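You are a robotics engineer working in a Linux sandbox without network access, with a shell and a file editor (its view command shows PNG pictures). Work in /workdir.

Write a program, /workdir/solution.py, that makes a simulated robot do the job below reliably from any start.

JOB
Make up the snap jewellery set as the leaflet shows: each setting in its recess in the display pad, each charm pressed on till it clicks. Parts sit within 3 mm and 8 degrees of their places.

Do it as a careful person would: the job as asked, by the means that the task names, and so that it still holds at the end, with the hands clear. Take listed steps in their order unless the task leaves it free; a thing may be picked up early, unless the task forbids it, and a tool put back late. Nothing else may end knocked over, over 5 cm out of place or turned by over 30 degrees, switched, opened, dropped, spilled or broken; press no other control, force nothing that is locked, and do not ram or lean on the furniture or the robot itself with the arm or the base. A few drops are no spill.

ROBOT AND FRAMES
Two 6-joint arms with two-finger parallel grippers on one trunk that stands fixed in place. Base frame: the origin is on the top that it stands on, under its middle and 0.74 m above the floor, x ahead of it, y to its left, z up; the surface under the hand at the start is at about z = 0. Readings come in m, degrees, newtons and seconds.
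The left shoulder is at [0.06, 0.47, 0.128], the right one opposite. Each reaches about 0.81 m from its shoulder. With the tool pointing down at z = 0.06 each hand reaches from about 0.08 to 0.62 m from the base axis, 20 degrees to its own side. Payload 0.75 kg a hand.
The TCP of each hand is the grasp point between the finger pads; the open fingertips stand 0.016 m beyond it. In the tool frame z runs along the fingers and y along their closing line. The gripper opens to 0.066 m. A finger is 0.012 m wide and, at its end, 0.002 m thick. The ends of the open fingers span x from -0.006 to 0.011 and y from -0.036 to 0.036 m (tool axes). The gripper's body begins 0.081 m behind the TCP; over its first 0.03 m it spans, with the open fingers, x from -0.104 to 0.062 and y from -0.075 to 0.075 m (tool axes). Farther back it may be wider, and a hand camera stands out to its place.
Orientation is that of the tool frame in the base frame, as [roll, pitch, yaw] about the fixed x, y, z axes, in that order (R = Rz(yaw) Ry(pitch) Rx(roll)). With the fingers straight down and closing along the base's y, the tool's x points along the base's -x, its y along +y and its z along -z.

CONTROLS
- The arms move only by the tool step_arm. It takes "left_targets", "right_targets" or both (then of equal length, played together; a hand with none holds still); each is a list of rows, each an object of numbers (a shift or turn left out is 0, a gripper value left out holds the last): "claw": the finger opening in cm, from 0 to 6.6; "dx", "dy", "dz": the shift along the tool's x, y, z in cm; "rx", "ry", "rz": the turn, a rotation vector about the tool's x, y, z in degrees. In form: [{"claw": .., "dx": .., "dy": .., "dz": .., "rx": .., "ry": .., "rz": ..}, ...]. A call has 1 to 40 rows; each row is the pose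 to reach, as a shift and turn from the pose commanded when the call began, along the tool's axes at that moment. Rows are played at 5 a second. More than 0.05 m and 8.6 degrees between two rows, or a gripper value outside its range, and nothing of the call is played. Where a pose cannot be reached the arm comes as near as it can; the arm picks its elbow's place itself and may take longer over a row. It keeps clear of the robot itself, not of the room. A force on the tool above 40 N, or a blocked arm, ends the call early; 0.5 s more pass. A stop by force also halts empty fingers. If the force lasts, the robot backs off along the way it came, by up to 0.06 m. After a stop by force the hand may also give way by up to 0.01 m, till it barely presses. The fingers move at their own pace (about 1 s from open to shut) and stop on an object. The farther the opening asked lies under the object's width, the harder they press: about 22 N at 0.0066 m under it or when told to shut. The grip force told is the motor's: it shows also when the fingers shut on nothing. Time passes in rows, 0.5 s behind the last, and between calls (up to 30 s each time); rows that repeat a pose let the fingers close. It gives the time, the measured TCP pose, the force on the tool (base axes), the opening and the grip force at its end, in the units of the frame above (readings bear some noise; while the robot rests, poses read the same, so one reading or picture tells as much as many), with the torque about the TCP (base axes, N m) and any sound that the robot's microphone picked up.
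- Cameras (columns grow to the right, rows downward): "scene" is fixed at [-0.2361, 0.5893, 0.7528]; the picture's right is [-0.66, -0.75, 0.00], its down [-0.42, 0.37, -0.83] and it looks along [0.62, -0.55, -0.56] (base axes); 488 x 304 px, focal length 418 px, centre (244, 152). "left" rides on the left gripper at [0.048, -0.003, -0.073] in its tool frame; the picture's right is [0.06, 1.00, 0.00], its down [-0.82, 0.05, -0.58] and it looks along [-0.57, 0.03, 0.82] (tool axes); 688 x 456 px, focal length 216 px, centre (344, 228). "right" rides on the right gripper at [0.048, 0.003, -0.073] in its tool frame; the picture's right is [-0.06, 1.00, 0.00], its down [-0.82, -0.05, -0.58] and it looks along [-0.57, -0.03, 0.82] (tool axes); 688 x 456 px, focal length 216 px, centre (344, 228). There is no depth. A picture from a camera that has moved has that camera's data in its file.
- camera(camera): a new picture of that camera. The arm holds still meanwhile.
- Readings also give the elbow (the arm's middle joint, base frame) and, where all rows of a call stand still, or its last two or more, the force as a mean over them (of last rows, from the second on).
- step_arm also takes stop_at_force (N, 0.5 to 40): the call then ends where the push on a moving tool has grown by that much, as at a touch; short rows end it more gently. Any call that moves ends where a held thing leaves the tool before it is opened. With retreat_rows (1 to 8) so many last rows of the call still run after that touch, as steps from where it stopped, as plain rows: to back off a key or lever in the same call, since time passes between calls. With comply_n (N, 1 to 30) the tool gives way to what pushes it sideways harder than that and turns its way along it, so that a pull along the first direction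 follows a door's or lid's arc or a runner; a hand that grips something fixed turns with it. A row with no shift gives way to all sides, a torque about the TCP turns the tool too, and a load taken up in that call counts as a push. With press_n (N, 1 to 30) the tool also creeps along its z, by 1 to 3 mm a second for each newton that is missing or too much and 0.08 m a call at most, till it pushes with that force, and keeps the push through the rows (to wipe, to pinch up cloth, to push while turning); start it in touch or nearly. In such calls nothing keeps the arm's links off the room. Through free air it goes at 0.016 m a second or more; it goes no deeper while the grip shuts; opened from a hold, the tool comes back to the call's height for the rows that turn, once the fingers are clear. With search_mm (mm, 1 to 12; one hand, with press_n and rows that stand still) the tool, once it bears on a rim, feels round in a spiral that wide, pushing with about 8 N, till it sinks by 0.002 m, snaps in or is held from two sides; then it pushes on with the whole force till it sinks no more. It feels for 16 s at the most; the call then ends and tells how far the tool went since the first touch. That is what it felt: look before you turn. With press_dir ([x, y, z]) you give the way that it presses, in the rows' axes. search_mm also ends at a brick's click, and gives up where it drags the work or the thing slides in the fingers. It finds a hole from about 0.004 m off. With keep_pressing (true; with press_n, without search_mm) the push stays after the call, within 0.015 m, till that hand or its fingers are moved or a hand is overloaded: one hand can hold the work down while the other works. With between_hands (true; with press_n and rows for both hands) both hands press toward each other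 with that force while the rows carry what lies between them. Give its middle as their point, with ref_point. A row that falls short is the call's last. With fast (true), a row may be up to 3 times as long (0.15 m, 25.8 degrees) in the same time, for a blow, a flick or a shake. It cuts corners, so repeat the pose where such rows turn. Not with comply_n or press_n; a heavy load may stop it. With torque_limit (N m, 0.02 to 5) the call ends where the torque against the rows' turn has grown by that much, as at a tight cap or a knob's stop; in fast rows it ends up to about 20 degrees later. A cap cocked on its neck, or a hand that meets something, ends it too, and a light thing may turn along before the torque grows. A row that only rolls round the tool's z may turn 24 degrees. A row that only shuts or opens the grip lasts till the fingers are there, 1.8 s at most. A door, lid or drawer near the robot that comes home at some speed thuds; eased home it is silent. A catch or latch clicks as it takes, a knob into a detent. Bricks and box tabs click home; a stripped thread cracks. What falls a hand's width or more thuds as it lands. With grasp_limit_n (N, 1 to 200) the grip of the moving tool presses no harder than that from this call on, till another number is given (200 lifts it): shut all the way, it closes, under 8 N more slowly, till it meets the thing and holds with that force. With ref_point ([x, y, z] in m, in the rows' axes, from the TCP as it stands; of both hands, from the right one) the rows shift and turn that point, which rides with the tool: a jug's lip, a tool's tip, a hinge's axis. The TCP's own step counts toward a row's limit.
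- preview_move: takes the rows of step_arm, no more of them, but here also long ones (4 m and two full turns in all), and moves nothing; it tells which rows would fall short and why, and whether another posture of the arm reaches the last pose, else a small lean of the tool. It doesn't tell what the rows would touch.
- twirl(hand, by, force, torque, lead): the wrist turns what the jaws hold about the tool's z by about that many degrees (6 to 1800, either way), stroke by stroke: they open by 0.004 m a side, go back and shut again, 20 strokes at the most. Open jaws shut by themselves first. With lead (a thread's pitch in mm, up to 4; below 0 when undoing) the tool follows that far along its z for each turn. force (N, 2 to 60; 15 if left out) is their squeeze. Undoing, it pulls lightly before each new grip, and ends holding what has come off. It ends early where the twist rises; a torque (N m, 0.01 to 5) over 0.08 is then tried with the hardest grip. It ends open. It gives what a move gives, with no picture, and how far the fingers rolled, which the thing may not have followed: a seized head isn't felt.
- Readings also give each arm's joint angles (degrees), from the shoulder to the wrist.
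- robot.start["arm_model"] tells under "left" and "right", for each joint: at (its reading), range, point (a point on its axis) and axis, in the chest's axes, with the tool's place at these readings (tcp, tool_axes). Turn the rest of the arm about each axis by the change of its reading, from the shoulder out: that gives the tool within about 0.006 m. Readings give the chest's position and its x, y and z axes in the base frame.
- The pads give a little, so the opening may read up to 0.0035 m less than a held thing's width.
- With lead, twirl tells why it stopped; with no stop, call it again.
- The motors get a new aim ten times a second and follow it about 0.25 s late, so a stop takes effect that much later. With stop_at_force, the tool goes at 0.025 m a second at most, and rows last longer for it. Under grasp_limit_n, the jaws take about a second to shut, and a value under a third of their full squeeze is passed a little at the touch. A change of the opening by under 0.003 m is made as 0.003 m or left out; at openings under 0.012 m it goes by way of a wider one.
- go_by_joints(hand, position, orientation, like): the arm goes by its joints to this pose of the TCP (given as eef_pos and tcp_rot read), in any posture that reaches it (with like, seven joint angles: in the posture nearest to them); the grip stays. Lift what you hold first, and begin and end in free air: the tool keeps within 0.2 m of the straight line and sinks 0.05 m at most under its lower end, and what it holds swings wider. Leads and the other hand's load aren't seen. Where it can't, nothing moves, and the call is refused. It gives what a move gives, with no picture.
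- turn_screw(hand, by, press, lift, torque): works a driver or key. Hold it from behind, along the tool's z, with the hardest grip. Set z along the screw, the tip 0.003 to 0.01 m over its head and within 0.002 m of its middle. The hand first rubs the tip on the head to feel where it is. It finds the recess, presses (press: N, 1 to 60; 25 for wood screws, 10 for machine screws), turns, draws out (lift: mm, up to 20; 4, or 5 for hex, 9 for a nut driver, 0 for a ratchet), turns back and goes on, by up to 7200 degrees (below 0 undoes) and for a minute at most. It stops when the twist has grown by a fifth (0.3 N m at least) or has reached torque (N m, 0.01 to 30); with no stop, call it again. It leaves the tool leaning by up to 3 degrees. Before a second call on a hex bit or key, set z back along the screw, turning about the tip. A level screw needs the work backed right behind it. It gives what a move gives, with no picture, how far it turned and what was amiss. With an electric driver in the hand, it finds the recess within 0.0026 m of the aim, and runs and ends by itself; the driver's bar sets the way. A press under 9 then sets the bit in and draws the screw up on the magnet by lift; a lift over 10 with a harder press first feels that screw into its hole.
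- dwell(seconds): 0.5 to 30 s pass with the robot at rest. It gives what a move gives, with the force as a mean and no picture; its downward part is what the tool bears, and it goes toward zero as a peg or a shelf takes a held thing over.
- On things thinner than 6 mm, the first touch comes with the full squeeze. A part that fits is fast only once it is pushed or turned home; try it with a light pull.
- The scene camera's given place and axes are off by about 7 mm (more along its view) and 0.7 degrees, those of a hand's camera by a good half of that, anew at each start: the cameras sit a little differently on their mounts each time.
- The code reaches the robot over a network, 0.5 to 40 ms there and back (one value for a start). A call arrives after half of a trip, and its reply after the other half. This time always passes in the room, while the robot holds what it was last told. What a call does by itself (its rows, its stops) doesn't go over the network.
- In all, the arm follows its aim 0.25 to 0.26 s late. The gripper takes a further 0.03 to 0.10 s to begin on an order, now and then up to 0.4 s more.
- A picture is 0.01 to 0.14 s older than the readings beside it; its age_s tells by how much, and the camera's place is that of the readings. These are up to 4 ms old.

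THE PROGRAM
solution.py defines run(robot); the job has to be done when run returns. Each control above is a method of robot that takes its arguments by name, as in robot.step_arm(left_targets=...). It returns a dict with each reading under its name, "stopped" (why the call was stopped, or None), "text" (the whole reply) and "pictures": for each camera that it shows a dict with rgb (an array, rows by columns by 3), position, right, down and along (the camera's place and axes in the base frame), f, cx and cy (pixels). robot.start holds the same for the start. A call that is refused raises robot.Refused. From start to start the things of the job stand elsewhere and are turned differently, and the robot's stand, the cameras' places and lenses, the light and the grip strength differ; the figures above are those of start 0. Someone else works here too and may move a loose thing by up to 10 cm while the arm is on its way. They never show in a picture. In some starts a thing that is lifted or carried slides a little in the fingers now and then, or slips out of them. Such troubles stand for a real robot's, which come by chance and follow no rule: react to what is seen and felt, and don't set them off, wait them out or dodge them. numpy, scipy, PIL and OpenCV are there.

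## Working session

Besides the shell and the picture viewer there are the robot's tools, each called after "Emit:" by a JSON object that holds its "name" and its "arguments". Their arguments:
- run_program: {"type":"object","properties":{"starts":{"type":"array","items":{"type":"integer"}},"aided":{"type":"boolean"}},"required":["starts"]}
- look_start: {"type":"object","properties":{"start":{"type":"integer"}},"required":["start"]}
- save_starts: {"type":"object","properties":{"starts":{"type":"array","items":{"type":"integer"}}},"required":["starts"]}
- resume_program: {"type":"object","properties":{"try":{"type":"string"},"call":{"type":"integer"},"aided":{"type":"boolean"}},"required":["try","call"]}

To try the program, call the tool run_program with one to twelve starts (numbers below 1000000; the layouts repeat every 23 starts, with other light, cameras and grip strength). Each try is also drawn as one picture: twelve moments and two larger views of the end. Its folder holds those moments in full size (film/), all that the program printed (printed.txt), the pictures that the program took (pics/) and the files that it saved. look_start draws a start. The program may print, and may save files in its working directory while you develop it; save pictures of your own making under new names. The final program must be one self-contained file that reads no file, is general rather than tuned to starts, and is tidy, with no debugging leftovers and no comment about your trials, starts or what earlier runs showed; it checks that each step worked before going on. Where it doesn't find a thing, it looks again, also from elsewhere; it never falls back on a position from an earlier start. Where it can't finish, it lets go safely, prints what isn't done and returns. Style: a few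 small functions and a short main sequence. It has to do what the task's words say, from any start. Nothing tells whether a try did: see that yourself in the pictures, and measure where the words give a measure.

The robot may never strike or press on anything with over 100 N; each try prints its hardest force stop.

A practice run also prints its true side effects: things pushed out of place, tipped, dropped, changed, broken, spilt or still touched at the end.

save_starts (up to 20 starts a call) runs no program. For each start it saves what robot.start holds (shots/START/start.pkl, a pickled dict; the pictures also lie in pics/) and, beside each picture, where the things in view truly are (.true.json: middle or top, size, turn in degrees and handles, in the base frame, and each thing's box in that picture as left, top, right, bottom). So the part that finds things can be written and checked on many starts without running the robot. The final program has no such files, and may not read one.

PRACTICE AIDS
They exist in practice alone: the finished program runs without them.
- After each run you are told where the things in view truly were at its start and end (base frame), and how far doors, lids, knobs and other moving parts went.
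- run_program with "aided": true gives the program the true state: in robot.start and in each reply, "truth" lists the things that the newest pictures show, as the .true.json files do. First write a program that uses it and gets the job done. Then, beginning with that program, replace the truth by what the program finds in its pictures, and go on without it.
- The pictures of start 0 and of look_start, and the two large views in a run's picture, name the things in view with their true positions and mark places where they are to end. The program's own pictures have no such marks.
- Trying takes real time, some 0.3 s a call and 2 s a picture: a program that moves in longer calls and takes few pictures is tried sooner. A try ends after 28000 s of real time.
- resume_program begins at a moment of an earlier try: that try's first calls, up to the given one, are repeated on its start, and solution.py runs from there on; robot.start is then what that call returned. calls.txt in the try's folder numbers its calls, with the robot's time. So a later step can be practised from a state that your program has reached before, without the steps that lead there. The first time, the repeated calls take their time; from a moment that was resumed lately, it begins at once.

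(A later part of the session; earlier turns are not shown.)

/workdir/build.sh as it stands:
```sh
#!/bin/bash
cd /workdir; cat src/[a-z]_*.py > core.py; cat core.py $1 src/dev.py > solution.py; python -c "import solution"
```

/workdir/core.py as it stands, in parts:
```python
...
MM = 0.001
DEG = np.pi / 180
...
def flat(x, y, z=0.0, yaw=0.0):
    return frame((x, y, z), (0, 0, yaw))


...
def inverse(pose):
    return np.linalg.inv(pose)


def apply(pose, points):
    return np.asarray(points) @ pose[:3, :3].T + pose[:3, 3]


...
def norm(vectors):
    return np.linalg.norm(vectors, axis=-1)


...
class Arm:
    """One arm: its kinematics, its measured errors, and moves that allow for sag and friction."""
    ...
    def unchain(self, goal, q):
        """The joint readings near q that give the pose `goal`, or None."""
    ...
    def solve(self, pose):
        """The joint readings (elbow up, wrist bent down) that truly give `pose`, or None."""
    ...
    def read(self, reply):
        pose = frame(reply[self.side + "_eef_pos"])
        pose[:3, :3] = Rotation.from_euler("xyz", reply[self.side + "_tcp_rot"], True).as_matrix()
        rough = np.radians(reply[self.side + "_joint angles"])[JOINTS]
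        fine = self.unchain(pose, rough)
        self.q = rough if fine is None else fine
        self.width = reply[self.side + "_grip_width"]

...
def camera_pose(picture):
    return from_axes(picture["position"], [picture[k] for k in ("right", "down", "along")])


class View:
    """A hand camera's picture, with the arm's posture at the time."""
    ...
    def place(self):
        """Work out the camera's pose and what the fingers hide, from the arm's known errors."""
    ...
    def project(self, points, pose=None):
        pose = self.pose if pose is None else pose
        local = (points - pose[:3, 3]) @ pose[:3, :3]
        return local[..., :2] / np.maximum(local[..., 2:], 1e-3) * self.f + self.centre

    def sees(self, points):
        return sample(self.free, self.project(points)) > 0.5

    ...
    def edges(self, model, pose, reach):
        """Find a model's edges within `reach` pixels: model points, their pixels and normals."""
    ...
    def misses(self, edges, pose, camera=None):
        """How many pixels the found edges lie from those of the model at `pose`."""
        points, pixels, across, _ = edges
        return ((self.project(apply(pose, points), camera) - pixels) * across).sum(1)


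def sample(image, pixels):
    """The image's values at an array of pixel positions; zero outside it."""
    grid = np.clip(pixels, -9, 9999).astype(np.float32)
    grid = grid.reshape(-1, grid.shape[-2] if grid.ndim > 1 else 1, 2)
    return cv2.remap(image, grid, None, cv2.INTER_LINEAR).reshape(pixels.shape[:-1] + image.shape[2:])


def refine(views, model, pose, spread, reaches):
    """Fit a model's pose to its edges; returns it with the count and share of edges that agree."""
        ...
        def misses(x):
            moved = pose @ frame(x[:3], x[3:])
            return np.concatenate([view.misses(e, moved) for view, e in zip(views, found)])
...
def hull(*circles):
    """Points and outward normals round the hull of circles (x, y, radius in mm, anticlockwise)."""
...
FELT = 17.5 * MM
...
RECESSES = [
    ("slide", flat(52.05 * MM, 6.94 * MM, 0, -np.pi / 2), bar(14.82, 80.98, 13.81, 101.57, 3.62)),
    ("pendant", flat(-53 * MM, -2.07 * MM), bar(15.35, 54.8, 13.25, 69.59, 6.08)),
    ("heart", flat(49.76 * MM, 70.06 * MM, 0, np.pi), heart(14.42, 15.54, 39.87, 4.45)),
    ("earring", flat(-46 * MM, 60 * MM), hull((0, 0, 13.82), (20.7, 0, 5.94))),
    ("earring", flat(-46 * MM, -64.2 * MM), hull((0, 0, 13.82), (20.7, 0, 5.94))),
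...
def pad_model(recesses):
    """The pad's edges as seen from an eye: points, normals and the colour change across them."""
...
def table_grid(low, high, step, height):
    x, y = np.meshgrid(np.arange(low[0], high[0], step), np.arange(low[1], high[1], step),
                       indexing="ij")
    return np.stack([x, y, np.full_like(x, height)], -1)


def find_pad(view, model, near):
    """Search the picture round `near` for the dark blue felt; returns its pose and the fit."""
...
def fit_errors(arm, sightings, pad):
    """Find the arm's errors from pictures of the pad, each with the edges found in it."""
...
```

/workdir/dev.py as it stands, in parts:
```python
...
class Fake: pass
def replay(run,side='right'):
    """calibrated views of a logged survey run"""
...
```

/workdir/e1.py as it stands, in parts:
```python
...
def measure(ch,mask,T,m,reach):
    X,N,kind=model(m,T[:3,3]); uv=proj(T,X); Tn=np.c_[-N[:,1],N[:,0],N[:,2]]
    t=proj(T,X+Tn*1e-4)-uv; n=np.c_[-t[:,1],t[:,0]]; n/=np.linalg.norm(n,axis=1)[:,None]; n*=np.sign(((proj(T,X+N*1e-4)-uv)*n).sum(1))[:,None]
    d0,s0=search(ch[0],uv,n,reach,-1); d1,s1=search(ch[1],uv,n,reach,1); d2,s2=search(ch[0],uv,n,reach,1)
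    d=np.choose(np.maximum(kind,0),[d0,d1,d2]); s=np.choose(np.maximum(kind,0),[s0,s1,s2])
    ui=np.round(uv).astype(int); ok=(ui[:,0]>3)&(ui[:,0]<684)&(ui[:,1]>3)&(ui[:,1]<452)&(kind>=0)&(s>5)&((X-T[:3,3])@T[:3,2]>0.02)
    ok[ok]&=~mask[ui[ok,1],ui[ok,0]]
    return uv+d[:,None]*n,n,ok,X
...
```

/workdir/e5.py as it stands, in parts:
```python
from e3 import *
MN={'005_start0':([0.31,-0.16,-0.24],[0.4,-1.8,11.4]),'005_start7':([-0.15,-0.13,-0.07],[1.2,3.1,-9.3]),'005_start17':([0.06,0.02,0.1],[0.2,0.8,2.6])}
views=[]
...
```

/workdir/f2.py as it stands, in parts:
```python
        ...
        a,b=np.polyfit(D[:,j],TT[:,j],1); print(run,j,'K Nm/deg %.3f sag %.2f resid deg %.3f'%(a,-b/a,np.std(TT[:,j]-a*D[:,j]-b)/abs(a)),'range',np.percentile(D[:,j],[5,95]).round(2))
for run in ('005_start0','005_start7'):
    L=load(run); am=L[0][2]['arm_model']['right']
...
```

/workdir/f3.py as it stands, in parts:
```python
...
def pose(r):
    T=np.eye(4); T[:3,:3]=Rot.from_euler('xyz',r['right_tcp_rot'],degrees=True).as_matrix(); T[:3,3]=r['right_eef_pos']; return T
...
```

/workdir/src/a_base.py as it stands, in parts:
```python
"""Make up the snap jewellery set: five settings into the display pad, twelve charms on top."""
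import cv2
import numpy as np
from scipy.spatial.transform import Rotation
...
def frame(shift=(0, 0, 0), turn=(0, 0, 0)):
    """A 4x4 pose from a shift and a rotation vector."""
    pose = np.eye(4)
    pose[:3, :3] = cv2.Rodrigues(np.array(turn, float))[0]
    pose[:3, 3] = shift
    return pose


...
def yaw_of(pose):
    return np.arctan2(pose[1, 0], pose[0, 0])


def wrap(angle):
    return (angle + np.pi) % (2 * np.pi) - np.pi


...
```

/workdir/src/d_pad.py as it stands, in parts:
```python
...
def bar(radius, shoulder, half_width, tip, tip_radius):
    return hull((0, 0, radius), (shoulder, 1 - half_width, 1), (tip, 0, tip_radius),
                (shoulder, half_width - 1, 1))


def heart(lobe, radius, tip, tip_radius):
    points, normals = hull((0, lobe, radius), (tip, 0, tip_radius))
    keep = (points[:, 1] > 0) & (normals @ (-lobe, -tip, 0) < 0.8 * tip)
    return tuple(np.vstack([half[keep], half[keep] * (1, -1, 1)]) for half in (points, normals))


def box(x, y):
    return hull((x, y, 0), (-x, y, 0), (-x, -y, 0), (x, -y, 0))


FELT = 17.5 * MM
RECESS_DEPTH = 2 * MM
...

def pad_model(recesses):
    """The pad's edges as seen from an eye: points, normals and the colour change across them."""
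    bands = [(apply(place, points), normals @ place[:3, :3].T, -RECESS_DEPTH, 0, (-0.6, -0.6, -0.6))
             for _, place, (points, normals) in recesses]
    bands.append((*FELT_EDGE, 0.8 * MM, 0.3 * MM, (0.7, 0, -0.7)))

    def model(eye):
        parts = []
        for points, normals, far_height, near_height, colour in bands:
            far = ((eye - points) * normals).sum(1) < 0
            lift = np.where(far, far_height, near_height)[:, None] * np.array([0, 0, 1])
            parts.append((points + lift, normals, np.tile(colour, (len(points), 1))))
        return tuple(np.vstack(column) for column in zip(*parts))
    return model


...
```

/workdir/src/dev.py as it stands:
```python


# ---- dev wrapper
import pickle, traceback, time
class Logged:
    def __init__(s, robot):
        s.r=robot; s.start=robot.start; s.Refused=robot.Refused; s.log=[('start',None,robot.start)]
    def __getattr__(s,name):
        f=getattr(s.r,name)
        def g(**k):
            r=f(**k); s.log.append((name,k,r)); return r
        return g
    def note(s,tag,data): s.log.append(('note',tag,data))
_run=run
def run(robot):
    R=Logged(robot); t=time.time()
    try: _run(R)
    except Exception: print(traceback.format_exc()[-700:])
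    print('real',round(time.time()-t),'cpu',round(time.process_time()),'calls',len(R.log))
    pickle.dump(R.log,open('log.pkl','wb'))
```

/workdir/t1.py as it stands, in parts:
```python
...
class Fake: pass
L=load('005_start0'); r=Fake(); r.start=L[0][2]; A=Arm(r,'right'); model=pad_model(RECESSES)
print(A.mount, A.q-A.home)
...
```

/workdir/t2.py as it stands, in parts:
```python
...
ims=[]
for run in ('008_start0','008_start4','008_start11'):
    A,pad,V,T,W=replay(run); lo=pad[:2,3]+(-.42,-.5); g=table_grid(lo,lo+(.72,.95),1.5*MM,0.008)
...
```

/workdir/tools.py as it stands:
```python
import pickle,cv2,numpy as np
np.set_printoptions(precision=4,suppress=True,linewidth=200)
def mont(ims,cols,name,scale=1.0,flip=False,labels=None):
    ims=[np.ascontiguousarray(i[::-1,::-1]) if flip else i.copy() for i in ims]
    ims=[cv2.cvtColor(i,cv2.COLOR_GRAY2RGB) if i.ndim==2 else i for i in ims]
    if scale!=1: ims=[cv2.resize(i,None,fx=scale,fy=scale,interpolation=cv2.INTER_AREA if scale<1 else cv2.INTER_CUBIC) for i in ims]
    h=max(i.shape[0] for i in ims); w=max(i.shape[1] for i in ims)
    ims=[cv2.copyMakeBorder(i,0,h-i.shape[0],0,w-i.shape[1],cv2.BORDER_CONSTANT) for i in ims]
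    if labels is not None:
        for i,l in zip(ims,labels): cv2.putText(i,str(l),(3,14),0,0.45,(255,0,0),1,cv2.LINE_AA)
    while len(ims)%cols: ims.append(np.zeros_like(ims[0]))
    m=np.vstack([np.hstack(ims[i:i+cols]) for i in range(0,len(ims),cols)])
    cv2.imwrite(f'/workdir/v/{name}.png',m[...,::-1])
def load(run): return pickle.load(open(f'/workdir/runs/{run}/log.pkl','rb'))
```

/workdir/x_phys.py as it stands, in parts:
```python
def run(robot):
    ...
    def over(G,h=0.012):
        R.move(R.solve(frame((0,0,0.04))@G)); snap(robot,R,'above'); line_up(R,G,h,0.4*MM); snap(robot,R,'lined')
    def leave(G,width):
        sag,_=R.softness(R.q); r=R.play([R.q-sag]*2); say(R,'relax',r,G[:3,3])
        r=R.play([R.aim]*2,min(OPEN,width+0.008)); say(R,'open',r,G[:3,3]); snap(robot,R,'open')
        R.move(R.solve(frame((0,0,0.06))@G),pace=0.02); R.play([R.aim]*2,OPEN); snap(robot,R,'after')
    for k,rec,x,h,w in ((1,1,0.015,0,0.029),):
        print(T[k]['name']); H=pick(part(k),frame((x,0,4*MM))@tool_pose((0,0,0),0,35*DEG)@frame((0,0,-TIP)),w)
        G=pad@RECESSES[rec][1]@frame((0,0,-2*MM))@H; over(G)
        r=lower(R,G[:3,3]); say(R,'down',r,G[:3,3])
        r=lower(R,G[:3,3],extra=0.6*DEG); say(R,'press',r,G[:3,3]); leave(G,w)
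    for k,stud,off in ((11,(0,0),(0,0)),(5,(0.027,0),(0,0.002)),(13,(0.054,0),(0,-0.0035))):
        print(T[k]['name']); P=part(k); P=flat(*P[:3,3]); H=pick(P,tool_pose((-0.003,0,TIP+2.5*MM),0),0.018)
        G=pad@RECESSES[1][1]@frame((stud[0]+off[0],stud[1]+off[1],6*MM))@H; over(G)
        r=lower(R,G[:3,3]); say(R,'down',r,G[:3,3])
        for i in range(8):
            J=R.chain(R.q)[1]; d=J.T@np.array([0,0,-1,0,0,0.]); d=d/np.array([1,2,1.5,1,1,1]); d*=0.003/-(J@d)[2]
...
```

View /workdir/v/a.png

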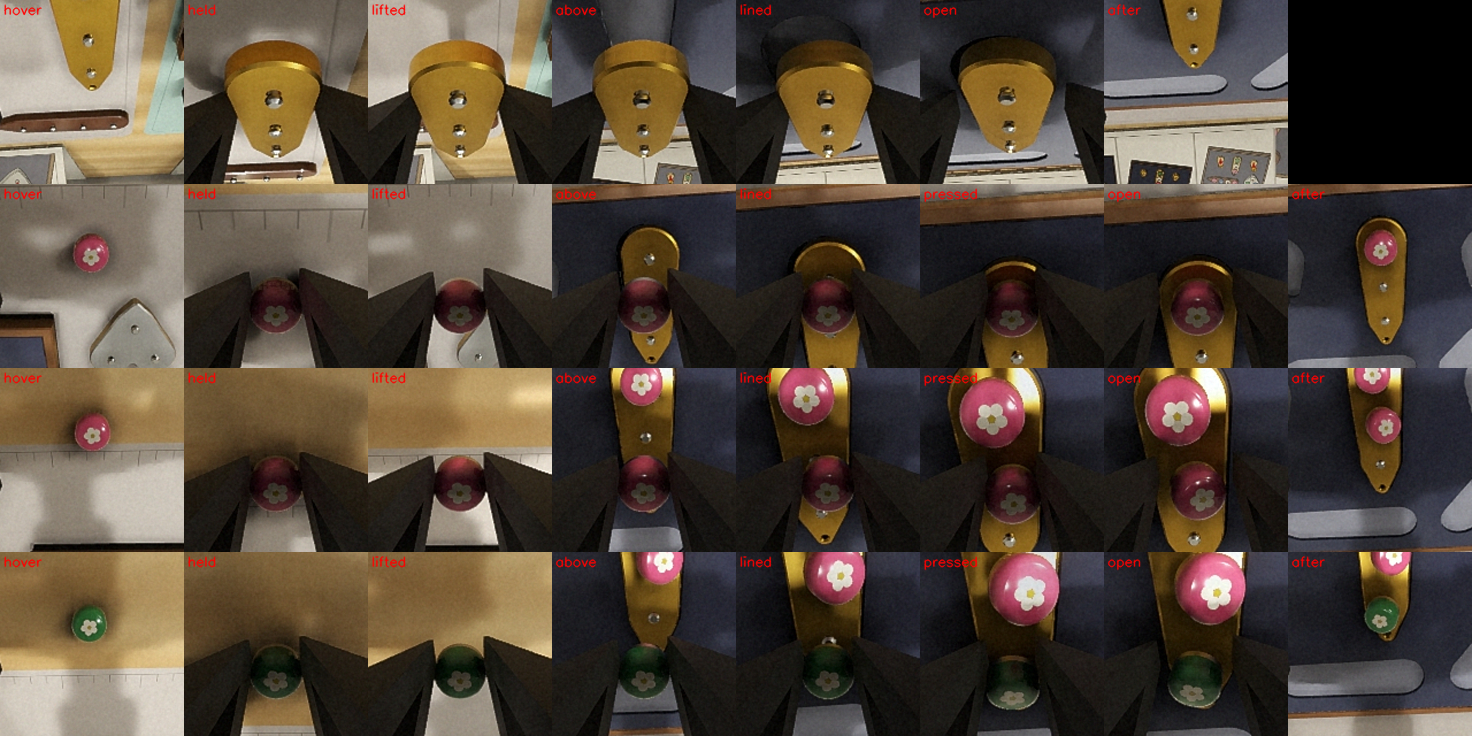

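```bash
cd /workdir && cat >> dev.py <<'E'
def part_pose(t,W):
    off,back={'hair':(0,45),'long':(90,30),'heart':(-90,13.5),'drop':(90,6.5)}.get(t['name'].split()[0],(0,0))
    return W@flat(*t['centre'][:2],t['centre'][2]-0.006 if t['centre'][2]>0.0065 else 0,(t['yaw']+off)*DEG)@flat(-back*MM,0)
KIND={'hair slide':'slide','long pendant':'pendant','heart brooch':'heart','drop earring':'earring'}
def patch(v,P,lo,hi,step,z,im=None):
    return sample(v.rgb if im is None else im,v.project(apply(P,table_grid(lo,hi,step,z))))
E
cat > t4.py <<'E'
from dev import *
ims=[]
for run in ('008_start0','008_start4','010_start0'):
    A,pad,V,T,W=replay(run)
    for name in KIND:
        best=[]
        for t in T:
            if t['name']!=name or t['centre'][2]>0.007: continue
            P=part_pose(t,W); pts=apply(P,[(0,0,0),({'hair slide':.1,'long pendant':.07}.get(name,.03),0,0),(0,.02,0),(0,-.02,0)])
            for v in (V if run[:3]=='008' or name!='long pendant' else V[:10]):
                if v.sees(pts).all(): best.append((((pts-v.pose[:3,3])@v.pose[:3,2]).mean(),v,P))
        best.sort(key=lambda b:b[0])
        for b in best[:1]: ims.append((255*(patch(b[1],b[2],(-.022,-.036),(.11,.036),.0003,.008)/255)**.8).astype(np.uint8))
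mont(ims,6,'a',1)
E
python t4.py
```

```text
guessed pad [ 0.275 -0.188]
```

View /workdir/v/a.png

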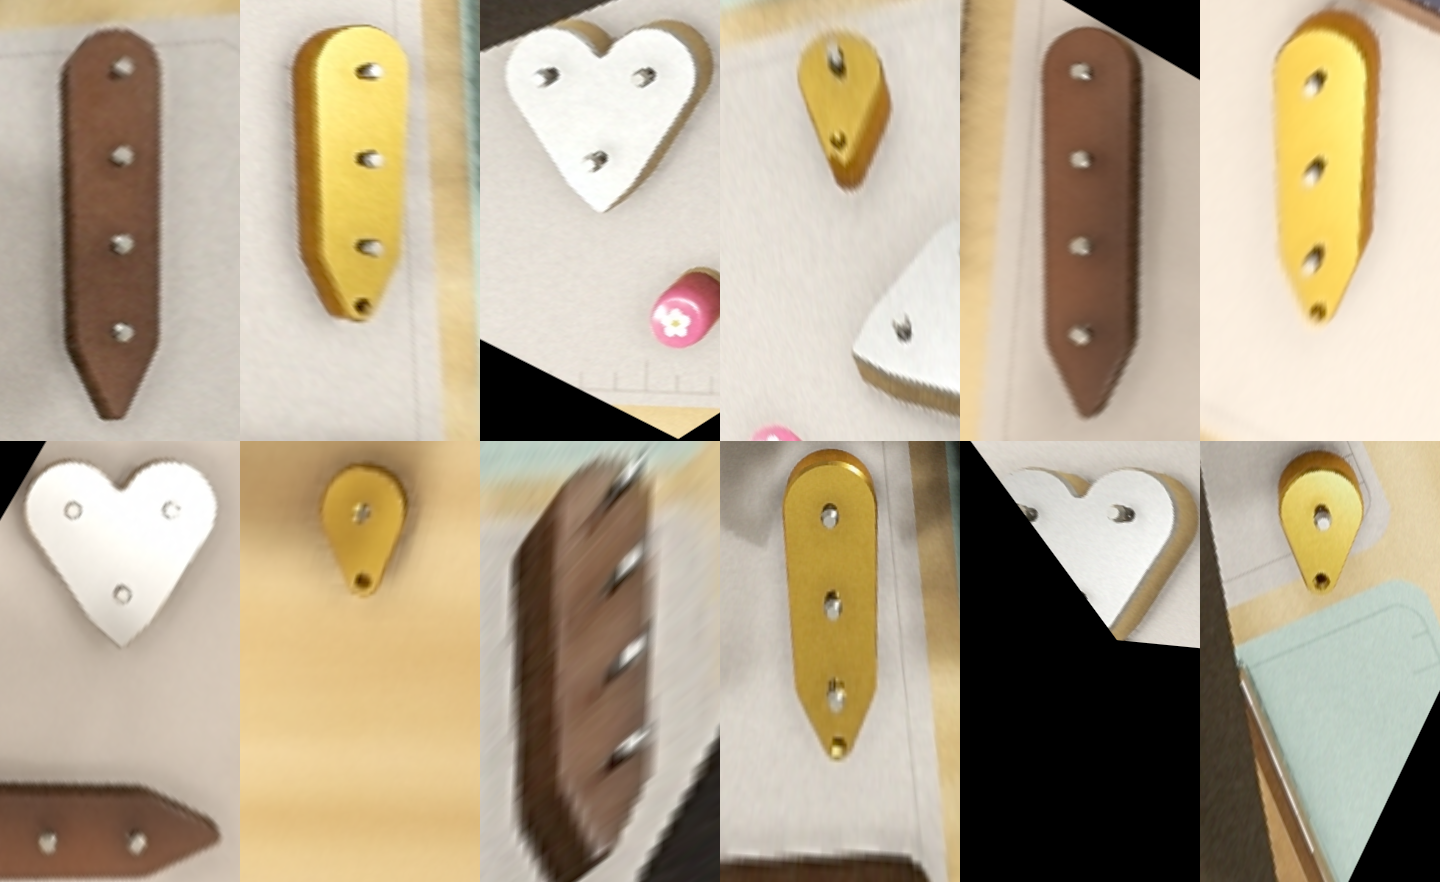

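```bash
cd /workdir && cat >> dev.py <<'E'
def replay005(run):
    import json
    L=load(run); r=Fake(); r.start=L[0][2]; A=Arm(r,'right'); V=[]; model=pad_model(RECESSES); S=[]; pad=flat(.375,-.188,FELT)
    for i,l in enumerate(L[1:]):
        A.read(l[2]); p=l[3]['pictures']['right']; A.q=A.unchain(camera_pose(p)@inverse(A.mount),A.q); v=View(A,p); v.tag='x'; V.append(v)
        if i==0 or 7<=i<28:
            P,n,sh=find_pad(v,model,pad) if i==0 else refine([v],model,pad,[0.03]*3+[0.1]*3,(14,9,6,4,2))
            if sh>.7: S.append((v,v.edges(model,P,2))); fit_errors(A,S,pad)
    for v in V: v.place()
    return A,pad,V[7:],json.load(open(f'shots/{run[9:]}/pics/000_scene.true.json'))['things'],np.eye(4)
E
cat > t5.py <<'E'
from dev import *
D=[replay(r) for r in ('008_start0','008_start4','008_start11')]+[replay005(r) for r in ('005_start0','005_start7','005_start17')]
a=replay('010_start0'); D.append((a[0],a[1],a[2][:10],a[3],a[4]))
def rim(shape,top,bot):
    pts,nr=shape
    def model(eye):
        near=((eye-pts)*nr).sum(1)>0
        return pts+np.where(near,bot,top)[:,None]*np.array([0,0,1]),nr,np.zeros((len(pts),3))
    return model
SH={'hair slide':(bar,[13.9,80.8,12.9,101.5,2.6]),'long pendant':(bar,[14.4,54.6,12.3,69.6,5.0]),'heart brooch':(heart,[14.42,14.5,39.87,3.4]),'drop earring':(lambda r,L,t:hull((0,0,r),(L,0,t)),[12.8,20.7,4.9])}
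out={}
for name,(fn,p0) in SH.items():
    inst=[]
    for A,pad,V,T,W in D:
        for t in T:
            if t['name']==name and t['centre'][2]<0.007:
                P=part_pose(t,W); pts=apply(P,fn(*p0)[0])
                for v in V:
                    d=v.pose[:3,3]-pts.mean(0)
                    if v.sees(pts).mean()>.95 and d[2]/norm(d)>.7: inst.append([v,P])
    p=np.array(p0+[7.3,0.3])
    for it in range(4):
        Hs=np.eye(len(p))*3;gs=np.zeros(len(p)); ok=[]; rr=[]
        for I in inst:
            v=I[0]; m=rim(fn(*p[:-2]),p[-2]*MM,p[-1]*MM)
            I[1],n,sh=refine([v],m,I[1],[3*MM,3*MM,1e-6,1e-6,1e-6,.05],(4,2.5,2) if it==0 else (2,))
            if sh<.6: continue
            ok.append(I); e=v.edges(m,I[1],2); r=v.misses(e,I[1]); w=1/(1+(r/.4)**2); rr.append(r)
            eye=apply(inverse(I[1]),v.pose[:3,3]); pts,nr,_=m(eye); idx=[np.argmin(norm(pts-x)) for x in e[0]]
            cols=[]
            for k in range(len(p)):
                q=p.copy(); q[k]+=.02; p2=rim(fn(*q[:-2]),q[-2]*MM,q[-1]*MM)(eye)[0]
                p2=p2[[np.argmin(norm(p2-x)) for x in e[0]]]; dd=p2-e[0]; dd=nr[idx]*(dd*nr[idx]).sum(1)[:,None]+dd*(0,0,1)*(np.abs(dd[:,2:])<1e-4)
                cols.append(np.clip((v.misses((e[0]+dd,)+e[1:],I[1])-r)/.02,-4,4))
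            Aa=np.array(cols).T; B=np.array([(v.misses(e,I[1]@f)-r)/1e-5 for f in (flat(1e-5,0),flat(0,1e-5),flat(0,0,0,1e-5))]).T
            Bi=np.linalg.inv(B.T@(w[:,None]*B)); C=B.T@(w[:,None]*Aa); Hs+=Aa.T@(w[:,None]*Aa)-C.T@Bi@C; gs+=Aa.T@(w*r)-C.T@Bi@(B.T@(w*r))
        p=p-np.linalg.solve(Hs,gs)
    print(name,len(inst),len(ok),p.round(2),np.median(np.abs(np.concatenate(rr))).round(2)); out[name]=ok
ims=[]
for name,ok in out.items():
    for z in (.008,.012):
        s=0;ws=0
        for v,P in ok:
            w=1/norm(v.pose[:3,3]-P[:3,3])**3; a=patch(v,P,(-.02,-.025),(.09,.025),.00015,z,v.tone); s=s+w*(a-cv2.GaussianBlur(a,(0,0),40)); ws+=w
        m=np.clip(128+s/ws*300,0,255).astype(np.uint8)
        if z==.012: ims.append(m)
        np.save(f'/tmp/avg_{name[:4]}_{int(z*1000)}.npy',s/ws)
mont(ims,4,'a',1)
E
python t5.py
```

```text
guessed pad [ 0.275 -0.188]
hair slide 10 10 [ 13.79  80.69  12.81 100.87   2.89   7.28   2.07] 0.1
long pendant 31 29 [14.16 54.68 11.97 69.45  4.83  7.83  1.62] 0.13
heart brooch 31 27 [14.36 14.04 39.35  3.65  8.23  0.47] 0.18
drop earring 27 23 [12.55 20.65  4.66  7.69  0.8 ] 0.14
```

View /workdir/v/a.png

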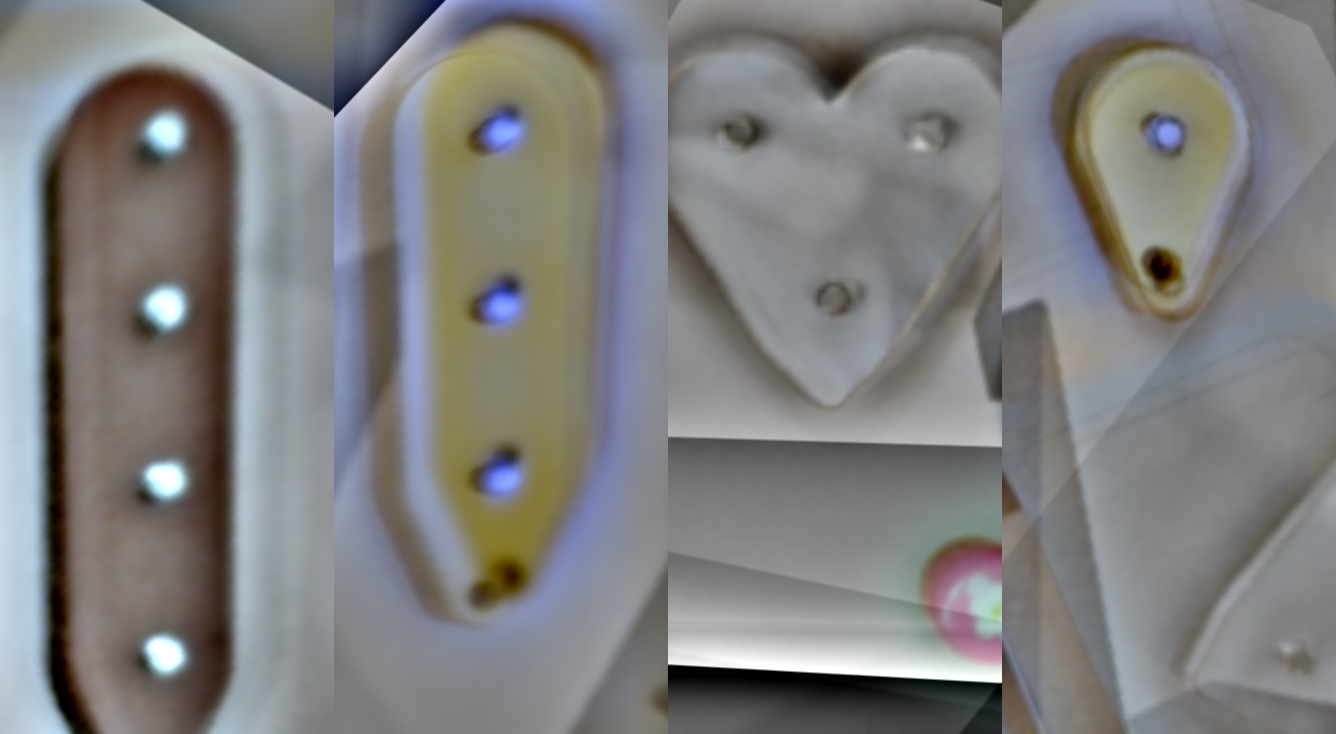

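```bash
cd /workdir && cat > t6.py <<'E'
from dev import *
D=[replay(r) for r in ('008_start0','008_start4','008_start11')]+[replay005(r) for r in ('005_start0','005_start7','005_start17')]
g=table_grid((-.014,-.014),(.0141,.0141),.00025,0); rad=norm(g)*1000
ims=[]
for col in ('pink','white','blue','green','yellow'):
    for di,(A,pad,V,T,W) in enumerate(D):
        prof=[]; best=(9,np.zeros((113,113,3)))
        for t in T:
            if t['name'].startswith(col+' snap'):
                P=part_pose(t,W)
                for v in V:
                    d=v.pose[:3,3]-P[:3,3]
                    if v.sees(apply(P,g[::28,::28])).all() and d[2]/norm(d)>.75:
                        a=patch(v,P,(-.014,-.014),(.0141,.0141),.00025,.011,v.tone); pe=a[(rad>1.5)&(rad<3.3)].mean(0); ri=a[(rad>5)&(rad<7)].mean(0)
                        prof.append(np.r_[ri-pe,ri[0]-ri[1],ri[2]-ri[1],pe[0]-pe[1],pe[2]-pe[1]])
                        if norm(d)<best[0]: best=(norm(d),np.exp(a)-20)
        if prof: print(col,di,len(prof),np.mean(prof,0).round(2),np.std(prof,0).round(2))
        ims.append(np.clip(best[1],0,255).astype(np.uint8))
mont(ims,6,'a',1.3)
E
python t6.py
```

```text
guessed pad [ 0.275 -0.188]
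pink 0 6 [-0.12 -0.55 -0.37  0.54  0.14  0.11 -0.03] [0.05 0.1  0.08 0.08 0.04 0.05 0.02]
pink 1 11 [-0.11 -0.52 -0.37  0.56  0.09  0.15 -0.06] [0.04 0.12 0.07 0.12 0.04 0.07 0.04]
pink 2 9 [-0.12 -0.52 -0.35  0.54  0.14  0.14 -0.03] [0.02 0.09 0.05 0.07 0.05 0.05 0.03]
pink 3 15 [-0.09 -0.54 -0.35  0.54  0.16  0.09 -0.03] [0.04 0.12 0.07 0.11 0.05 0.05 0.04]
pink 4 16 [-0.15 -0.51 -0.35  0.5   0.16  0.13  0.  ] [0.02 0.08 0.04 0.07 0.05 0.03 0.02]
pink 5 5 [-0.12 -0.43 -0.3   0.46  0.1   0.16 -0.02] [0.01 0.08 0.04 0.08 0.02 0.02 0.03]
white 0 2 [ 0.28  0.79  0.69  0.03 -0.07  0.54  0.04] [0.01 0.02 0.01 0.   0.01 0.01 0.  ]
white 1 8 [ 0.16  0.43  0.42  0.07 -0.1   0.34 -0.09] [0.09 0.22 0.21 0.02 0.02 0.14 0.03]
white 2 9 [ 0.15  0.31  0.33  0.04 -0.07  0.2  -0.08] [0.03 0.09 0.09 0.01 0.02 0.06 0.03]
white 3 1 [ 0.25  0.57  0.55  0.06 -0.11  0.39 -0.09] [0. 0. 0. 0. 0. 0. 0.]
white 4 11 [ 0.2   0.44  0.42  0.04 -0.04  0.28 -0.03] [0.03 0.1  0.08 0.02 0.02 0.08 0.06]
white 5 4 [ 0.16  0.31  0.32  0.06 -0.1   0.2  -0.1 ] [0.06 0.13 0.14 0.01 0.03 0.07 0.03]
blue 0 6 [-0.82 -0.61 -0.28 -0.23  0.35 -0.02  0.02] [0.12 0.06 0.04 0.05 0.04 0.01 0.03]
blue 1 8 [-0.63 -0.52 -0.27 -0.12  0.26 -0.01  0.01] [0.16 0.11 0.04 0.05 0.07 0.02 0.02]
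blue 2 7 [-0.7  -0.55 -0.25 -0.17  0.32 -0.02  0.02] [0.14 0.1  0.06 0.06 0.05 0.02 0.02]
blue 3 7 [-0.81 -0.6  -0.26 -0.22  0.35 -0.01  0.01] [0.11 0.07 0.03 0.05 0.05 0.01 0.02]
blue 4 18 [-0.76 -0.56 -0.22 -0.21  0.38 -0.01  0.04] [0.13 0.07 0.02 0.06 0.07 0.01 0.02]
blue 5 3 [-0.7  -0.52 -0.21 -0.2   0.34 -0.02  0.03] [0.05 0.01 0.04 0.04 0.04 0.01 0.01]
green 0 5 [-0.66 -0.36 -0.63 -0.37 -0.39 -0.07 -0.11] [0.15 0.06 0.12 0.08 0.05 0.03 0.03]
green 1 4 [-0.56 -0.35 -0.54 -0.27 -0.39 -0.06 -0.2 ] [0.14 0.07 0.12 0.04 0.03 0.04 0.03]
green 2 5 [-0.62 -0.35 -0.59 -0.34 -0.32 -0.06 -0.08] [0.08 0.11 0.1  0.05 0.04 0.01 0.02]
green 3 4 [-0.82 -0.41 -0.74 -0.45 -0.44 -0.03 -0.11] [0.13 0.07 0.1  0.08 0.06 0.03 0.04]
green 4 8 [-0.71 -0.35 -0.62 -0.42 -0.35 -0.05 -0.07] [0.09 0.05 0.07 0.07 0.05 0.02 0.02]
green 5 13 [-0.6  -0.32 -0.56 -0.34 -0.34 -0.06 -0.1 ] [0.13 0.05 0.1  0.11 0.07 0.02 0.03]
yellow 0 3 [-0.09 -0.2  -0.82  0.16 -0.81  0.05 -0.19] [0.02 0.04 0.12 0.02 0.04 0.02 0.06]
yellow 1 3 [-0.08 -0.17 -0.48  0.17 -0.59  0.08 -0.28] [0.02 0.03 0.17 0.01 0.07 0.03 0.09]
yellow 2 9 [-0.09 -0.19 -0.68  0.14 -0.65  0.05 -0.16] [0.01 0.02 0.18 0.02 0.14 0.02 0.04]
yellow 3 3 [-0.06 -0.16 -0.7   0.17 -0.79  0.07 -0.24] [0.01 0.01 0.13 0.01 0.08 0.02 0.05]
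yellow 4 2 [-0.07 -0.14 -0.4   0.15 -0.49  0.09 -0.22] [0.02 0.01 0.14 0.04 0.12 0.01 0.01]
yellow 5 6 [-0.07 -0.16 -0.71  0.14 -0.7   0.04 -0.15] [0.01 0.03 0.14 0.03 0.13 0.02 0.02]
```

View /workdir/v/a.png

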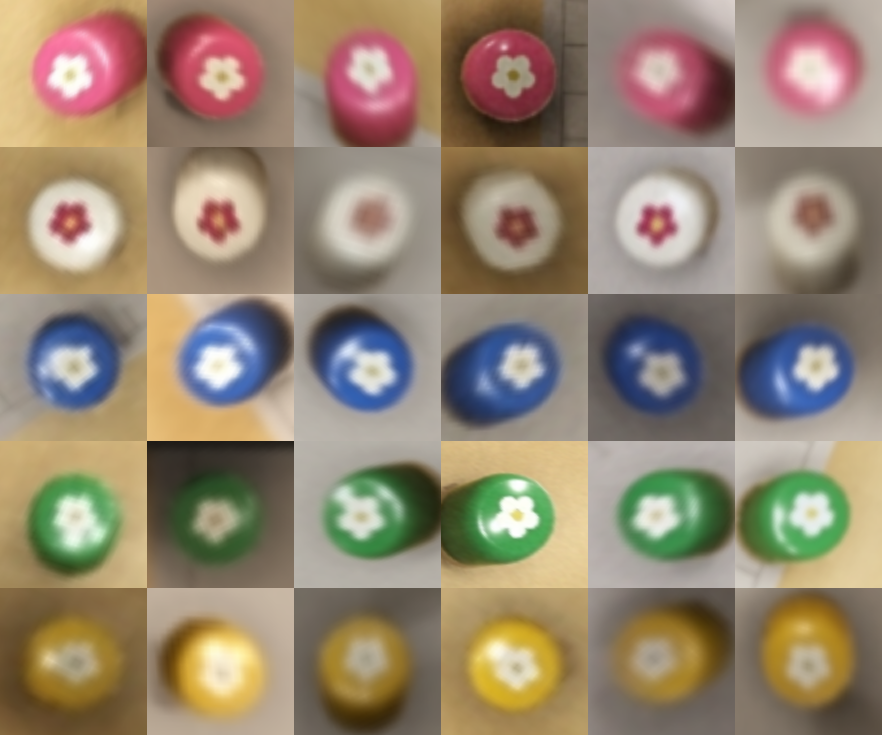

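```bash
cd /workdir && python - <<'E'
s=open('src/d_pad.py').read()
a=s.index('FELT = 17.5'); b=s.index('def pad_model')
s=s[:a]+'''Shape = namedtuple("Shape", "points normals width grips")
# Outlines in mm; a setting's x runs from its first stud toward its point. `grips` are the
# places along x where the fingers may take it across its width, the best first.
SETTINGS = {
    "slide": Shape(*bar(13.7, 80.7, 12.7, 101, 2.7), 27 * MM, (41, 26, 56, 12, 70)),
    "pendant": Shape(*bar(14.15, 54.7, 12, 69.5, 4.85), 28 * MM, (27, 14, 42, 2)),
    "heart": Shape(*heart(14.35, 14.2, 39.6, 3.4), 57 * MM, (0,)),
    "earring": Shape(*hull((0, 0, 12.6), (20.7, 0, 4.7)), 25 * MM, (0,)),
}
CHARM = Shape(*hull((0.01, 0, 9), (0, 0, 9)), 18 * MM, (0,))
PLATE, STUD, CHARM_TOP = 8 * MM, 4 * MM, 11 * MM
FELT, RECESS_DEPTH, RECESS_PLAY = 17.5 * MM, 2 * MM, 1.2 * MM
FELT_EDGE, PAD_EDGE = box(80, 110), box(86.2, 116.3)

# The leaflet, in its order: each setting, its recess on the pad, and its charms (colour, x, y).
LEAFLET = [
    ("slide", flat(52.05 * MM, 6.94 * MM, 0, -np.pi / 2),
     [("pink", 0, 0), ("white", 26, 0), ("blue", 52, 0), ("pink", 78, 0)]),
    ("pendant", flat(-53 * MM, -2.07 * MM), [("pink", 52, 0), ("white", 26, 0), ("green", 0, 0)]),
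    ("heart", flat(49.76 * MM, 70.06 * MM, 0, np.pi),
     [("blue", 0, -14.3), ("green", 0, 14.3), ("white", 24.8, 0)]),
    ("earring", flat(-46 * MM, 60 * MM), [("yellow", 0, 0)]),
    ("earring", flat(-46 * MM, -64.2 * MM), [("yellow", 0, 0)]),
]


def shape_of(kind):
    return SETTINGS.get(kind, CHARM)


def setting_model(kind):
    """A setting's silhouette as seen from an eye: its foot on the near side, else its top."""
    points, normals = SETTINGS[kind][:2]

    def model(eye):
        near = ((eye - points) * normals).sum(1, keepdims=True) > 0
        return points + np.where(near, 0.8, 7.7) * (0, 0, MM), normals, 0 * normals
    return model


'''+s[b:]
s=s.replace('''    bands = [(apply(place, points), normals @ place[:3, :3].T, -RECESS_DEPTH, 0, (-0.6, -0.6, -0.6))
             for _, place, (points, normals) in recesses]
    bands.append((*FELT_EDGE, 0.8 * MM, 0.3 * MM, (0.7, 0, -0.7)))
''','''    bands = [(*FELT_EDGE, 0.8 * MM, 0.3 * MM, (0.7, 0, -0.7))]
    for kind, place, _ in recesses:
        points, normals = SETTINGS[kind][:2]
        bands.append((apply(place, points + RECESS_PLAY * normals), normals @ place[:3, :3].T,
                      -RECESS_DEPTH, 0, (-0.6, -0.6, -0.6)))
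''')
open('src/d_pad.py','w').write(s)
s=open('src/a_base.py').read().replace('import cv2\n','from collections import namedtuple\n\nimport cv2\n'); open('src/a_base.py','w').write(s)
E
sed -i 's/pad_model(RECESSES)/pad_model(LEAFLET)/; s/RECESSES\[/LEAFLET[/' dev.py x_*.py
cat > src/f_find.py <<'E'
# ---------------------------------------------------------------- finding the parts

# Log colours become (red - green, blue - green, brightness); in these terms, how a charm's
# body differs from the flower printed on it.
TO_DYE = np.array([(1, 0, 0), (-1, -1, 0.4), (0, 1, 0)], np.float32)
DYES = {colour: np.float32(dye) / norm(np.float32(dye)) for colour, dye in {
    "pink": (0.42, 0.17, -0.21), "white": (-0.27, -0.02, 0.18), "blue": (-0.19, 0.32, -0.22),
    "green": (-0.33, -0.27, -0.14), "yellow": (0.09, -0.5, -0.07)}.items()}
AROUND = np.c_[np.cos(np.arange(8) * np.pi / 4), np.sin(np.arange(8) * np.pi / 4)]


def fuse(views, grid, measure):
    """The mean of `measure` over top views on a grid, favouring steep and near cameras."""
    total, weights = 0, 1e-9
    for view in views:
        sight = view.pose[:3, 3] - grid
        weight = (view.sees(grid) * sight[..., 2] ** 6 / norm(sight) ** 8).astype(np.float32)
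        total = total + weight[..., None] * measure(sample(view.tone, view.project(grid)))
        weights = weights + weight
    return total / weights[..., None]


def edge_directions(top):
    """Per pixel, the doubled angle of the edge there as a vector, of length 1 if it is strong."""
    along_x, along_y = (cv2.Sobel(top, -1, *order, scale=1 / 8) for order in ((0, 1), (1, 0)))
    xx, yy, xy = ((a * b).sum(-1) for a, b in ((along_x,) * 2, (along_y,) * 2, (along_x, along_y)))
    return np.stack([xx - yy, 2 * xy], -1) / (xx + yy + 0.04 ** 2)[..., None]


def match_outline(directions, shape, step):
    """For each pixel, how well the outline fits with its origin there, and at which yaw."""
    margin = int(0.11 / step)
    padded = np.pad(directions, ((margin, margin), (margin, margin), (0, 0)))
    layers = [padded @ np.float32([np.cos(a), np.sin(a)]) for a in np.arange(12) * np.pi / 6]
    rows, columns = directions.shape[:2]
    best, best_yaw = np.zeros((2, rows, columns), np.float32)
    thin = slice(None, None, len(shape.points) // 45 + 1)
    for yaw in np.arange(0, 2 * np.pi, 2.5 * MM / norm(shape.points).max()):
        cells = np.round(apply(flat(0, 0, 0, yaw), shape.points[thin]) / step).astype(int) + margin
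        angles = np.arctan2(shape.normals[thin, 1], shape.normals[thin, 0]) + yaw
        score = np.zeros_like(best)
        for (i, j, _), layer in zip(cells, np.round(angles * 12 / np.pi).astype(int) % 12):
            score += layers[layer][i:i + rows, j:j + columns]
        score /= len(cells)
        best_yaw[score > best] = yaw
        np.maximum(best, score, out=best)
    return best, best_yaw


def flower_contrast(dye, step):
    """Per pixel, the dye at eight places round it, where a charm's body would be, less its own."""
    soft = cv2.GaussianBlur(dye, (0, 0), 0.6 * MM / step)
    middle = cv2.GaussianBlur(dye, (0, 0), 1.4 * MM / step)
    return np.stack([cv2.warpAffine(soft, np.c_[np.eye(2), way * 6.2 * MM / step], dye.shape[1::-1],
                                    borderMode=cv2.BORDER_REPLICATE) - middle for way in AROUND])


def flower_score(contrast, colour):
    """High where the contrast is that of this colour all the way round."""
    along, mean = np.sort(contrast @ DYES[colour], 0), contrast.mean(0)
    return along[:2].mean(0) - norm(mean - along.mean(0)[..., None] * DYES[colour])


def peaks(score, least, count):
    """The indices of the highest local maxima."""
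    found = np.argwhere((score >= cv2.dilate(score, np.ones((9, 9)))) & (score > least))
    return sorted(map(tuple, found), key=lambda index: -score[index])[:count]


def locate_charm(view, colour, pose, reach):
    """The pose of a charm within `reach` of `pose` and at its height, from its flower; or None."""
    step, half = 0.4 * MM, np.full(2, reach + 8 * MM)
    local = table_grid(-half, half, step, 0)
    grid = apply(pose, local + (0, 0, CHARM_TOP))
    dye = sample(view.tone, view.project(grid)) @ TO_DYE
    score = flower_score(flower_contrast(dye, step), colour) * (norm(local) < reach) * view.sees(grid)
    if score.max() < 0.08:
        return None
    middle, level = local.reshape(-1, 3)[score.argmax()], dye @ DYES[colour]
    for _ in range(6):
        radius = norm(local - middle)
        petals = np.median(level[radius < 3.2 * MM])
        body = np.median(level[(radius > 5 * MM) & (radius < 6.5 * MM)])
        weight = np.clip(2.5 * (body - level) / max(body - petals, 0.05) - 0.75, 0, 1)
        weight = np.where(radius < 2 * MM, 1, weight) * np.clip((5.6 * MM - radius) / MM, 0, 1)
        middle = np.average(local.reshape(-1, 3), 0, weight.ravel())
    return pose @ frame(middle)


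E
./build.sh x_survey.py; cat > t7.py <<'E'
from dev import *
import sys
for run in sys.argv[1:]:
    A,pad,V,T,W=replay(run); V=[v for v in V if v.tag=='survey']; t0=time.time()
    step=1.25*MM; g=table_grid(pad[:2,3]+(-.42,-.46),pad[:2,3]+(.3,.42),step,0)
    off=(np.abs(apply(inverse(pad),g))[...,:2]-(.086,.116)).max(-1)>0
    d=fuse(V,g+(0,0,7.7*MM),edge_directions)*off[...,None]; t1=time.time(); print(run)
    for k,sh in SETTINGS.items():
        sc,yw=match_outline(d.astype(np.float32),sh,step); s=k
        for ix in peaks(sc,.2,5):
            P=flat(*g[ix],yw[ix]); tr=[t for t in T if KIND.get(t['name'])==k and norm((part_pose(t,W)-P)[:2,3])<.004 and abs(wrap(yaw_of(part_pose(t,W))-yw[ix]))<.2]
            P2,n,share=refine([v for v in V if v.sees(apply(P,sh.points)).mean()>.7 and norm((v.pose-P)[:2,3])<.25] or V,setting_model(k),P,[2*MM,2*MM,1e-6,1e-6,1e-6,.05],(3,2))
            s+=f"  {'*' if tr else ''}{sc[ix]:.2f}/{share:.2f}"
        print(s)
    t2=time.time(); C=flower_contrast(fuse(V,g+(0,0,11*MM),lambda t:t@TO_DYE),step)
    for c in DYES:
        sc=flower_score(C,c); s=c
        for ix in peaks(sc,.02,5):
            tr=[t for t in T if t['name'].startswith(c+' snap') and norm(part_pose(t,W)[:2,3]-g[ix][:2])<.004]
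            s+=f"  {'*' if tr else ''}{sc[ix]:.2f}"
            if tr:
                Aa=[];b=[]
                for v in V:
                    P=flat(*g[ix]); e=v.pose[:3,3]-P[:3,3]
                    if e[2]/norm(e)>.7 and v.sees(P[:3,3][None]+[(0,0,.011),(.01,0,.01),(-.01,0,.01)]).all():
                        Q=locate_charm(v,c,P,4*MM)
                        if Q is not None: Aa+=[[1,0,-e[0]/e[2]],[0,1,-e[1]/e[2]]]; b+=list(Q[:2,3])
                if len(Aa)>2: s+=f"(z{np.linalg.lstsq(np.array(Aa),np.array(b),rcond=None)[0][2]*1000:.1f})"
        print(s)
    print('time',round(t1-t0,1),round(t2-t1,1),round(time.time()-t2,1))
E
python t7.py 008_start0 008_start4 008_start11
```

```text
008_start0
slide  *0.92/0.95  0.73/0.64  0.71/0.35  0.70/0.35  0.68/0.39
pendant  *0.90/0.87  0.79/0.68  0.75/0.71  0.67/0.33  0.66/0.29
heart  *0.83/0.69  0.64/0.46  0.61/0.37  0.50/0.44  0.49/0.34
earring  *0.89/0.68  *0.83/0.86  0.67/0.53  0.63/0.46  0.63/0.60
pink  *0.49(z0.1)  *0.41(z1.8)  *0.34(z-0.6)  0.12  0.06
white  *0.53  *0.50  *0.42(z0.9)  0.37  0.30
blue  *0.38(z1.2)  *0.35  0.29  0.23  0.12
green  *0.39(z-2.0)  *0.33(z-3.6)  0.21  0.11  0.10
yellow  *0.56  *0.40  0.31  0.11  0.04
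time 1.7 9.0 2.2
guessed pad [ 0.275 -0.188]
008_start4
slide  *0.92/0.80  0.75/0.48  0.71/0.23  0.70/0.55  0.70/0.34
pendant  *0.90/0.57  0.75/0.65  0.74/0.55  0.68/0.54  0.66/0.39
heart  *0.85/0.70  0.66/0.39  0.64/0.39  0.58/0.29  0.53/0.36
earring  *0.94/0.90  *0.89/0.56  0.66/0.52  0.62/0.42  0.61/0.57
pink  *0.42(z1.5)  *0.41(z0.6)  *0.27(z-4.6)  0.07  0.04
white  *0.39(z0.3)  0.33  *0.31(z1.8)  0.23  0.23
blue  *0.36(z-1.4)  0.29  *0.26(z1.9)  0.22  0.20
green  *0.35  *0.27(z2.9)  0.16  0.12  0.09
yellow  0.39  *0.33(z2.5)  0.14  0.08  0.06
time 1.7 10.4 1.8
008_start11
slide  *0.90/0.76  0.74/0.52  0.72/0.49  0.69/0.25  0.69/0.60
pendant  *0.94/0.54  0.77/0.56  0.75/0.49  0.70/0.46  0.67/0.41
heart  *0.85/0.68  0.67/0.36  0.63/0.39  0.59/0.52  0.56/0.20
earring  *0.82/0.54  *0.77/0.84  0.68/0.53  0.67/0.54  0.63/0.16
pink  *0.51(z-0.6)  *0.44(z1.6)  *0.31  0.06  0.02
white  0.28  *0.26(z0.9)  0.25  0.21  0.18
blue  *0.31(z-0.5)  *0.30(z-1.0)  0.26  0.24  0.22
green  *0.29(z-4.4)  *0.23(z-2.8)  0.13  0.11  0.08
yellow  *0.51  *0.43(z0.6)  0.31  0.22  0.19
time 1.6 8.9 1.8
```

```bash
cd /workdir && cat > t8.py <<'E'
from dev import *
import sys
ims=[];lab=[]
for run in sys.argv[1:]:
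    A,pad,V,T,W=replay(run); V=[v for v in V if v.tag=='survey']
    step=1.25*MM; g=table_grid(pad[:2,3]+(-.42,-.46),pad[:2,3]+(.3,.42),step,0)
    tone=fuse(V,g+(0,0,11*MM),lambda t:t); C=flower_contrast(tone@TO_DYE,step)
    for c in DYES:
        sc=flower_score(C,c)
        for ix in peaks(sc,.17,6):
            tr=[t for t in T if t['name'].startswith(c+' snap') and norm(part_pose(t,W)[:2,3]-g[ix][:2])<.004]
            if tr and sc[ix]>.29: continue
            im=np.pad(np.clip(np.exp(tone)-20,0,255).astype(np.uint8),((20,20),(20,20),(0,0)))[ix[0]:ix[0]+41,ix[1]:ix[1]+41]
            ims.append(im); lab.append(f"{'*' if tr else ''}{c[0]}{sc[ix]:.2f}")
            if not tr: print(c,(g[ix]-pad[:3,3])[:2].round(2),end='; ')
mont(ims,11,'a',3,labels=lab)
E
python t8.py 008_start0 008_start4 008_start11
```

```text
white [0.24 0.14]; white [0.22 0.14]; white [0.25 0.15]; blue [ 0.23 -0.04]; blue [0.28 0.16]; green [0.27 0.12]; yellow [0.04 0.24]; guessed pad [ 0.275 -0.188]
white [0.23 0.16]; white [0.23 0.17]; white [0.23 0.14]; white [0.21 0.16]; blue [ 0.22 -0.03]; blue [ 0.21 -0.08]; blue [0.26 0.18]; yellow [0.12 0.04]; white [0.23 0.15]; white [0.21 0.15]; white [0.23 0.16]; white [0.23 0.13]; blue [ 0.21 -0.03]; blue [ 0.2  -0.08]; blue [0.26 0.17]; blue [ 0.19 -0.15]; yellow [-0.23  0.22]; yellow [-0.19  0.11]; yellow [0.04 0.25]; 
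```

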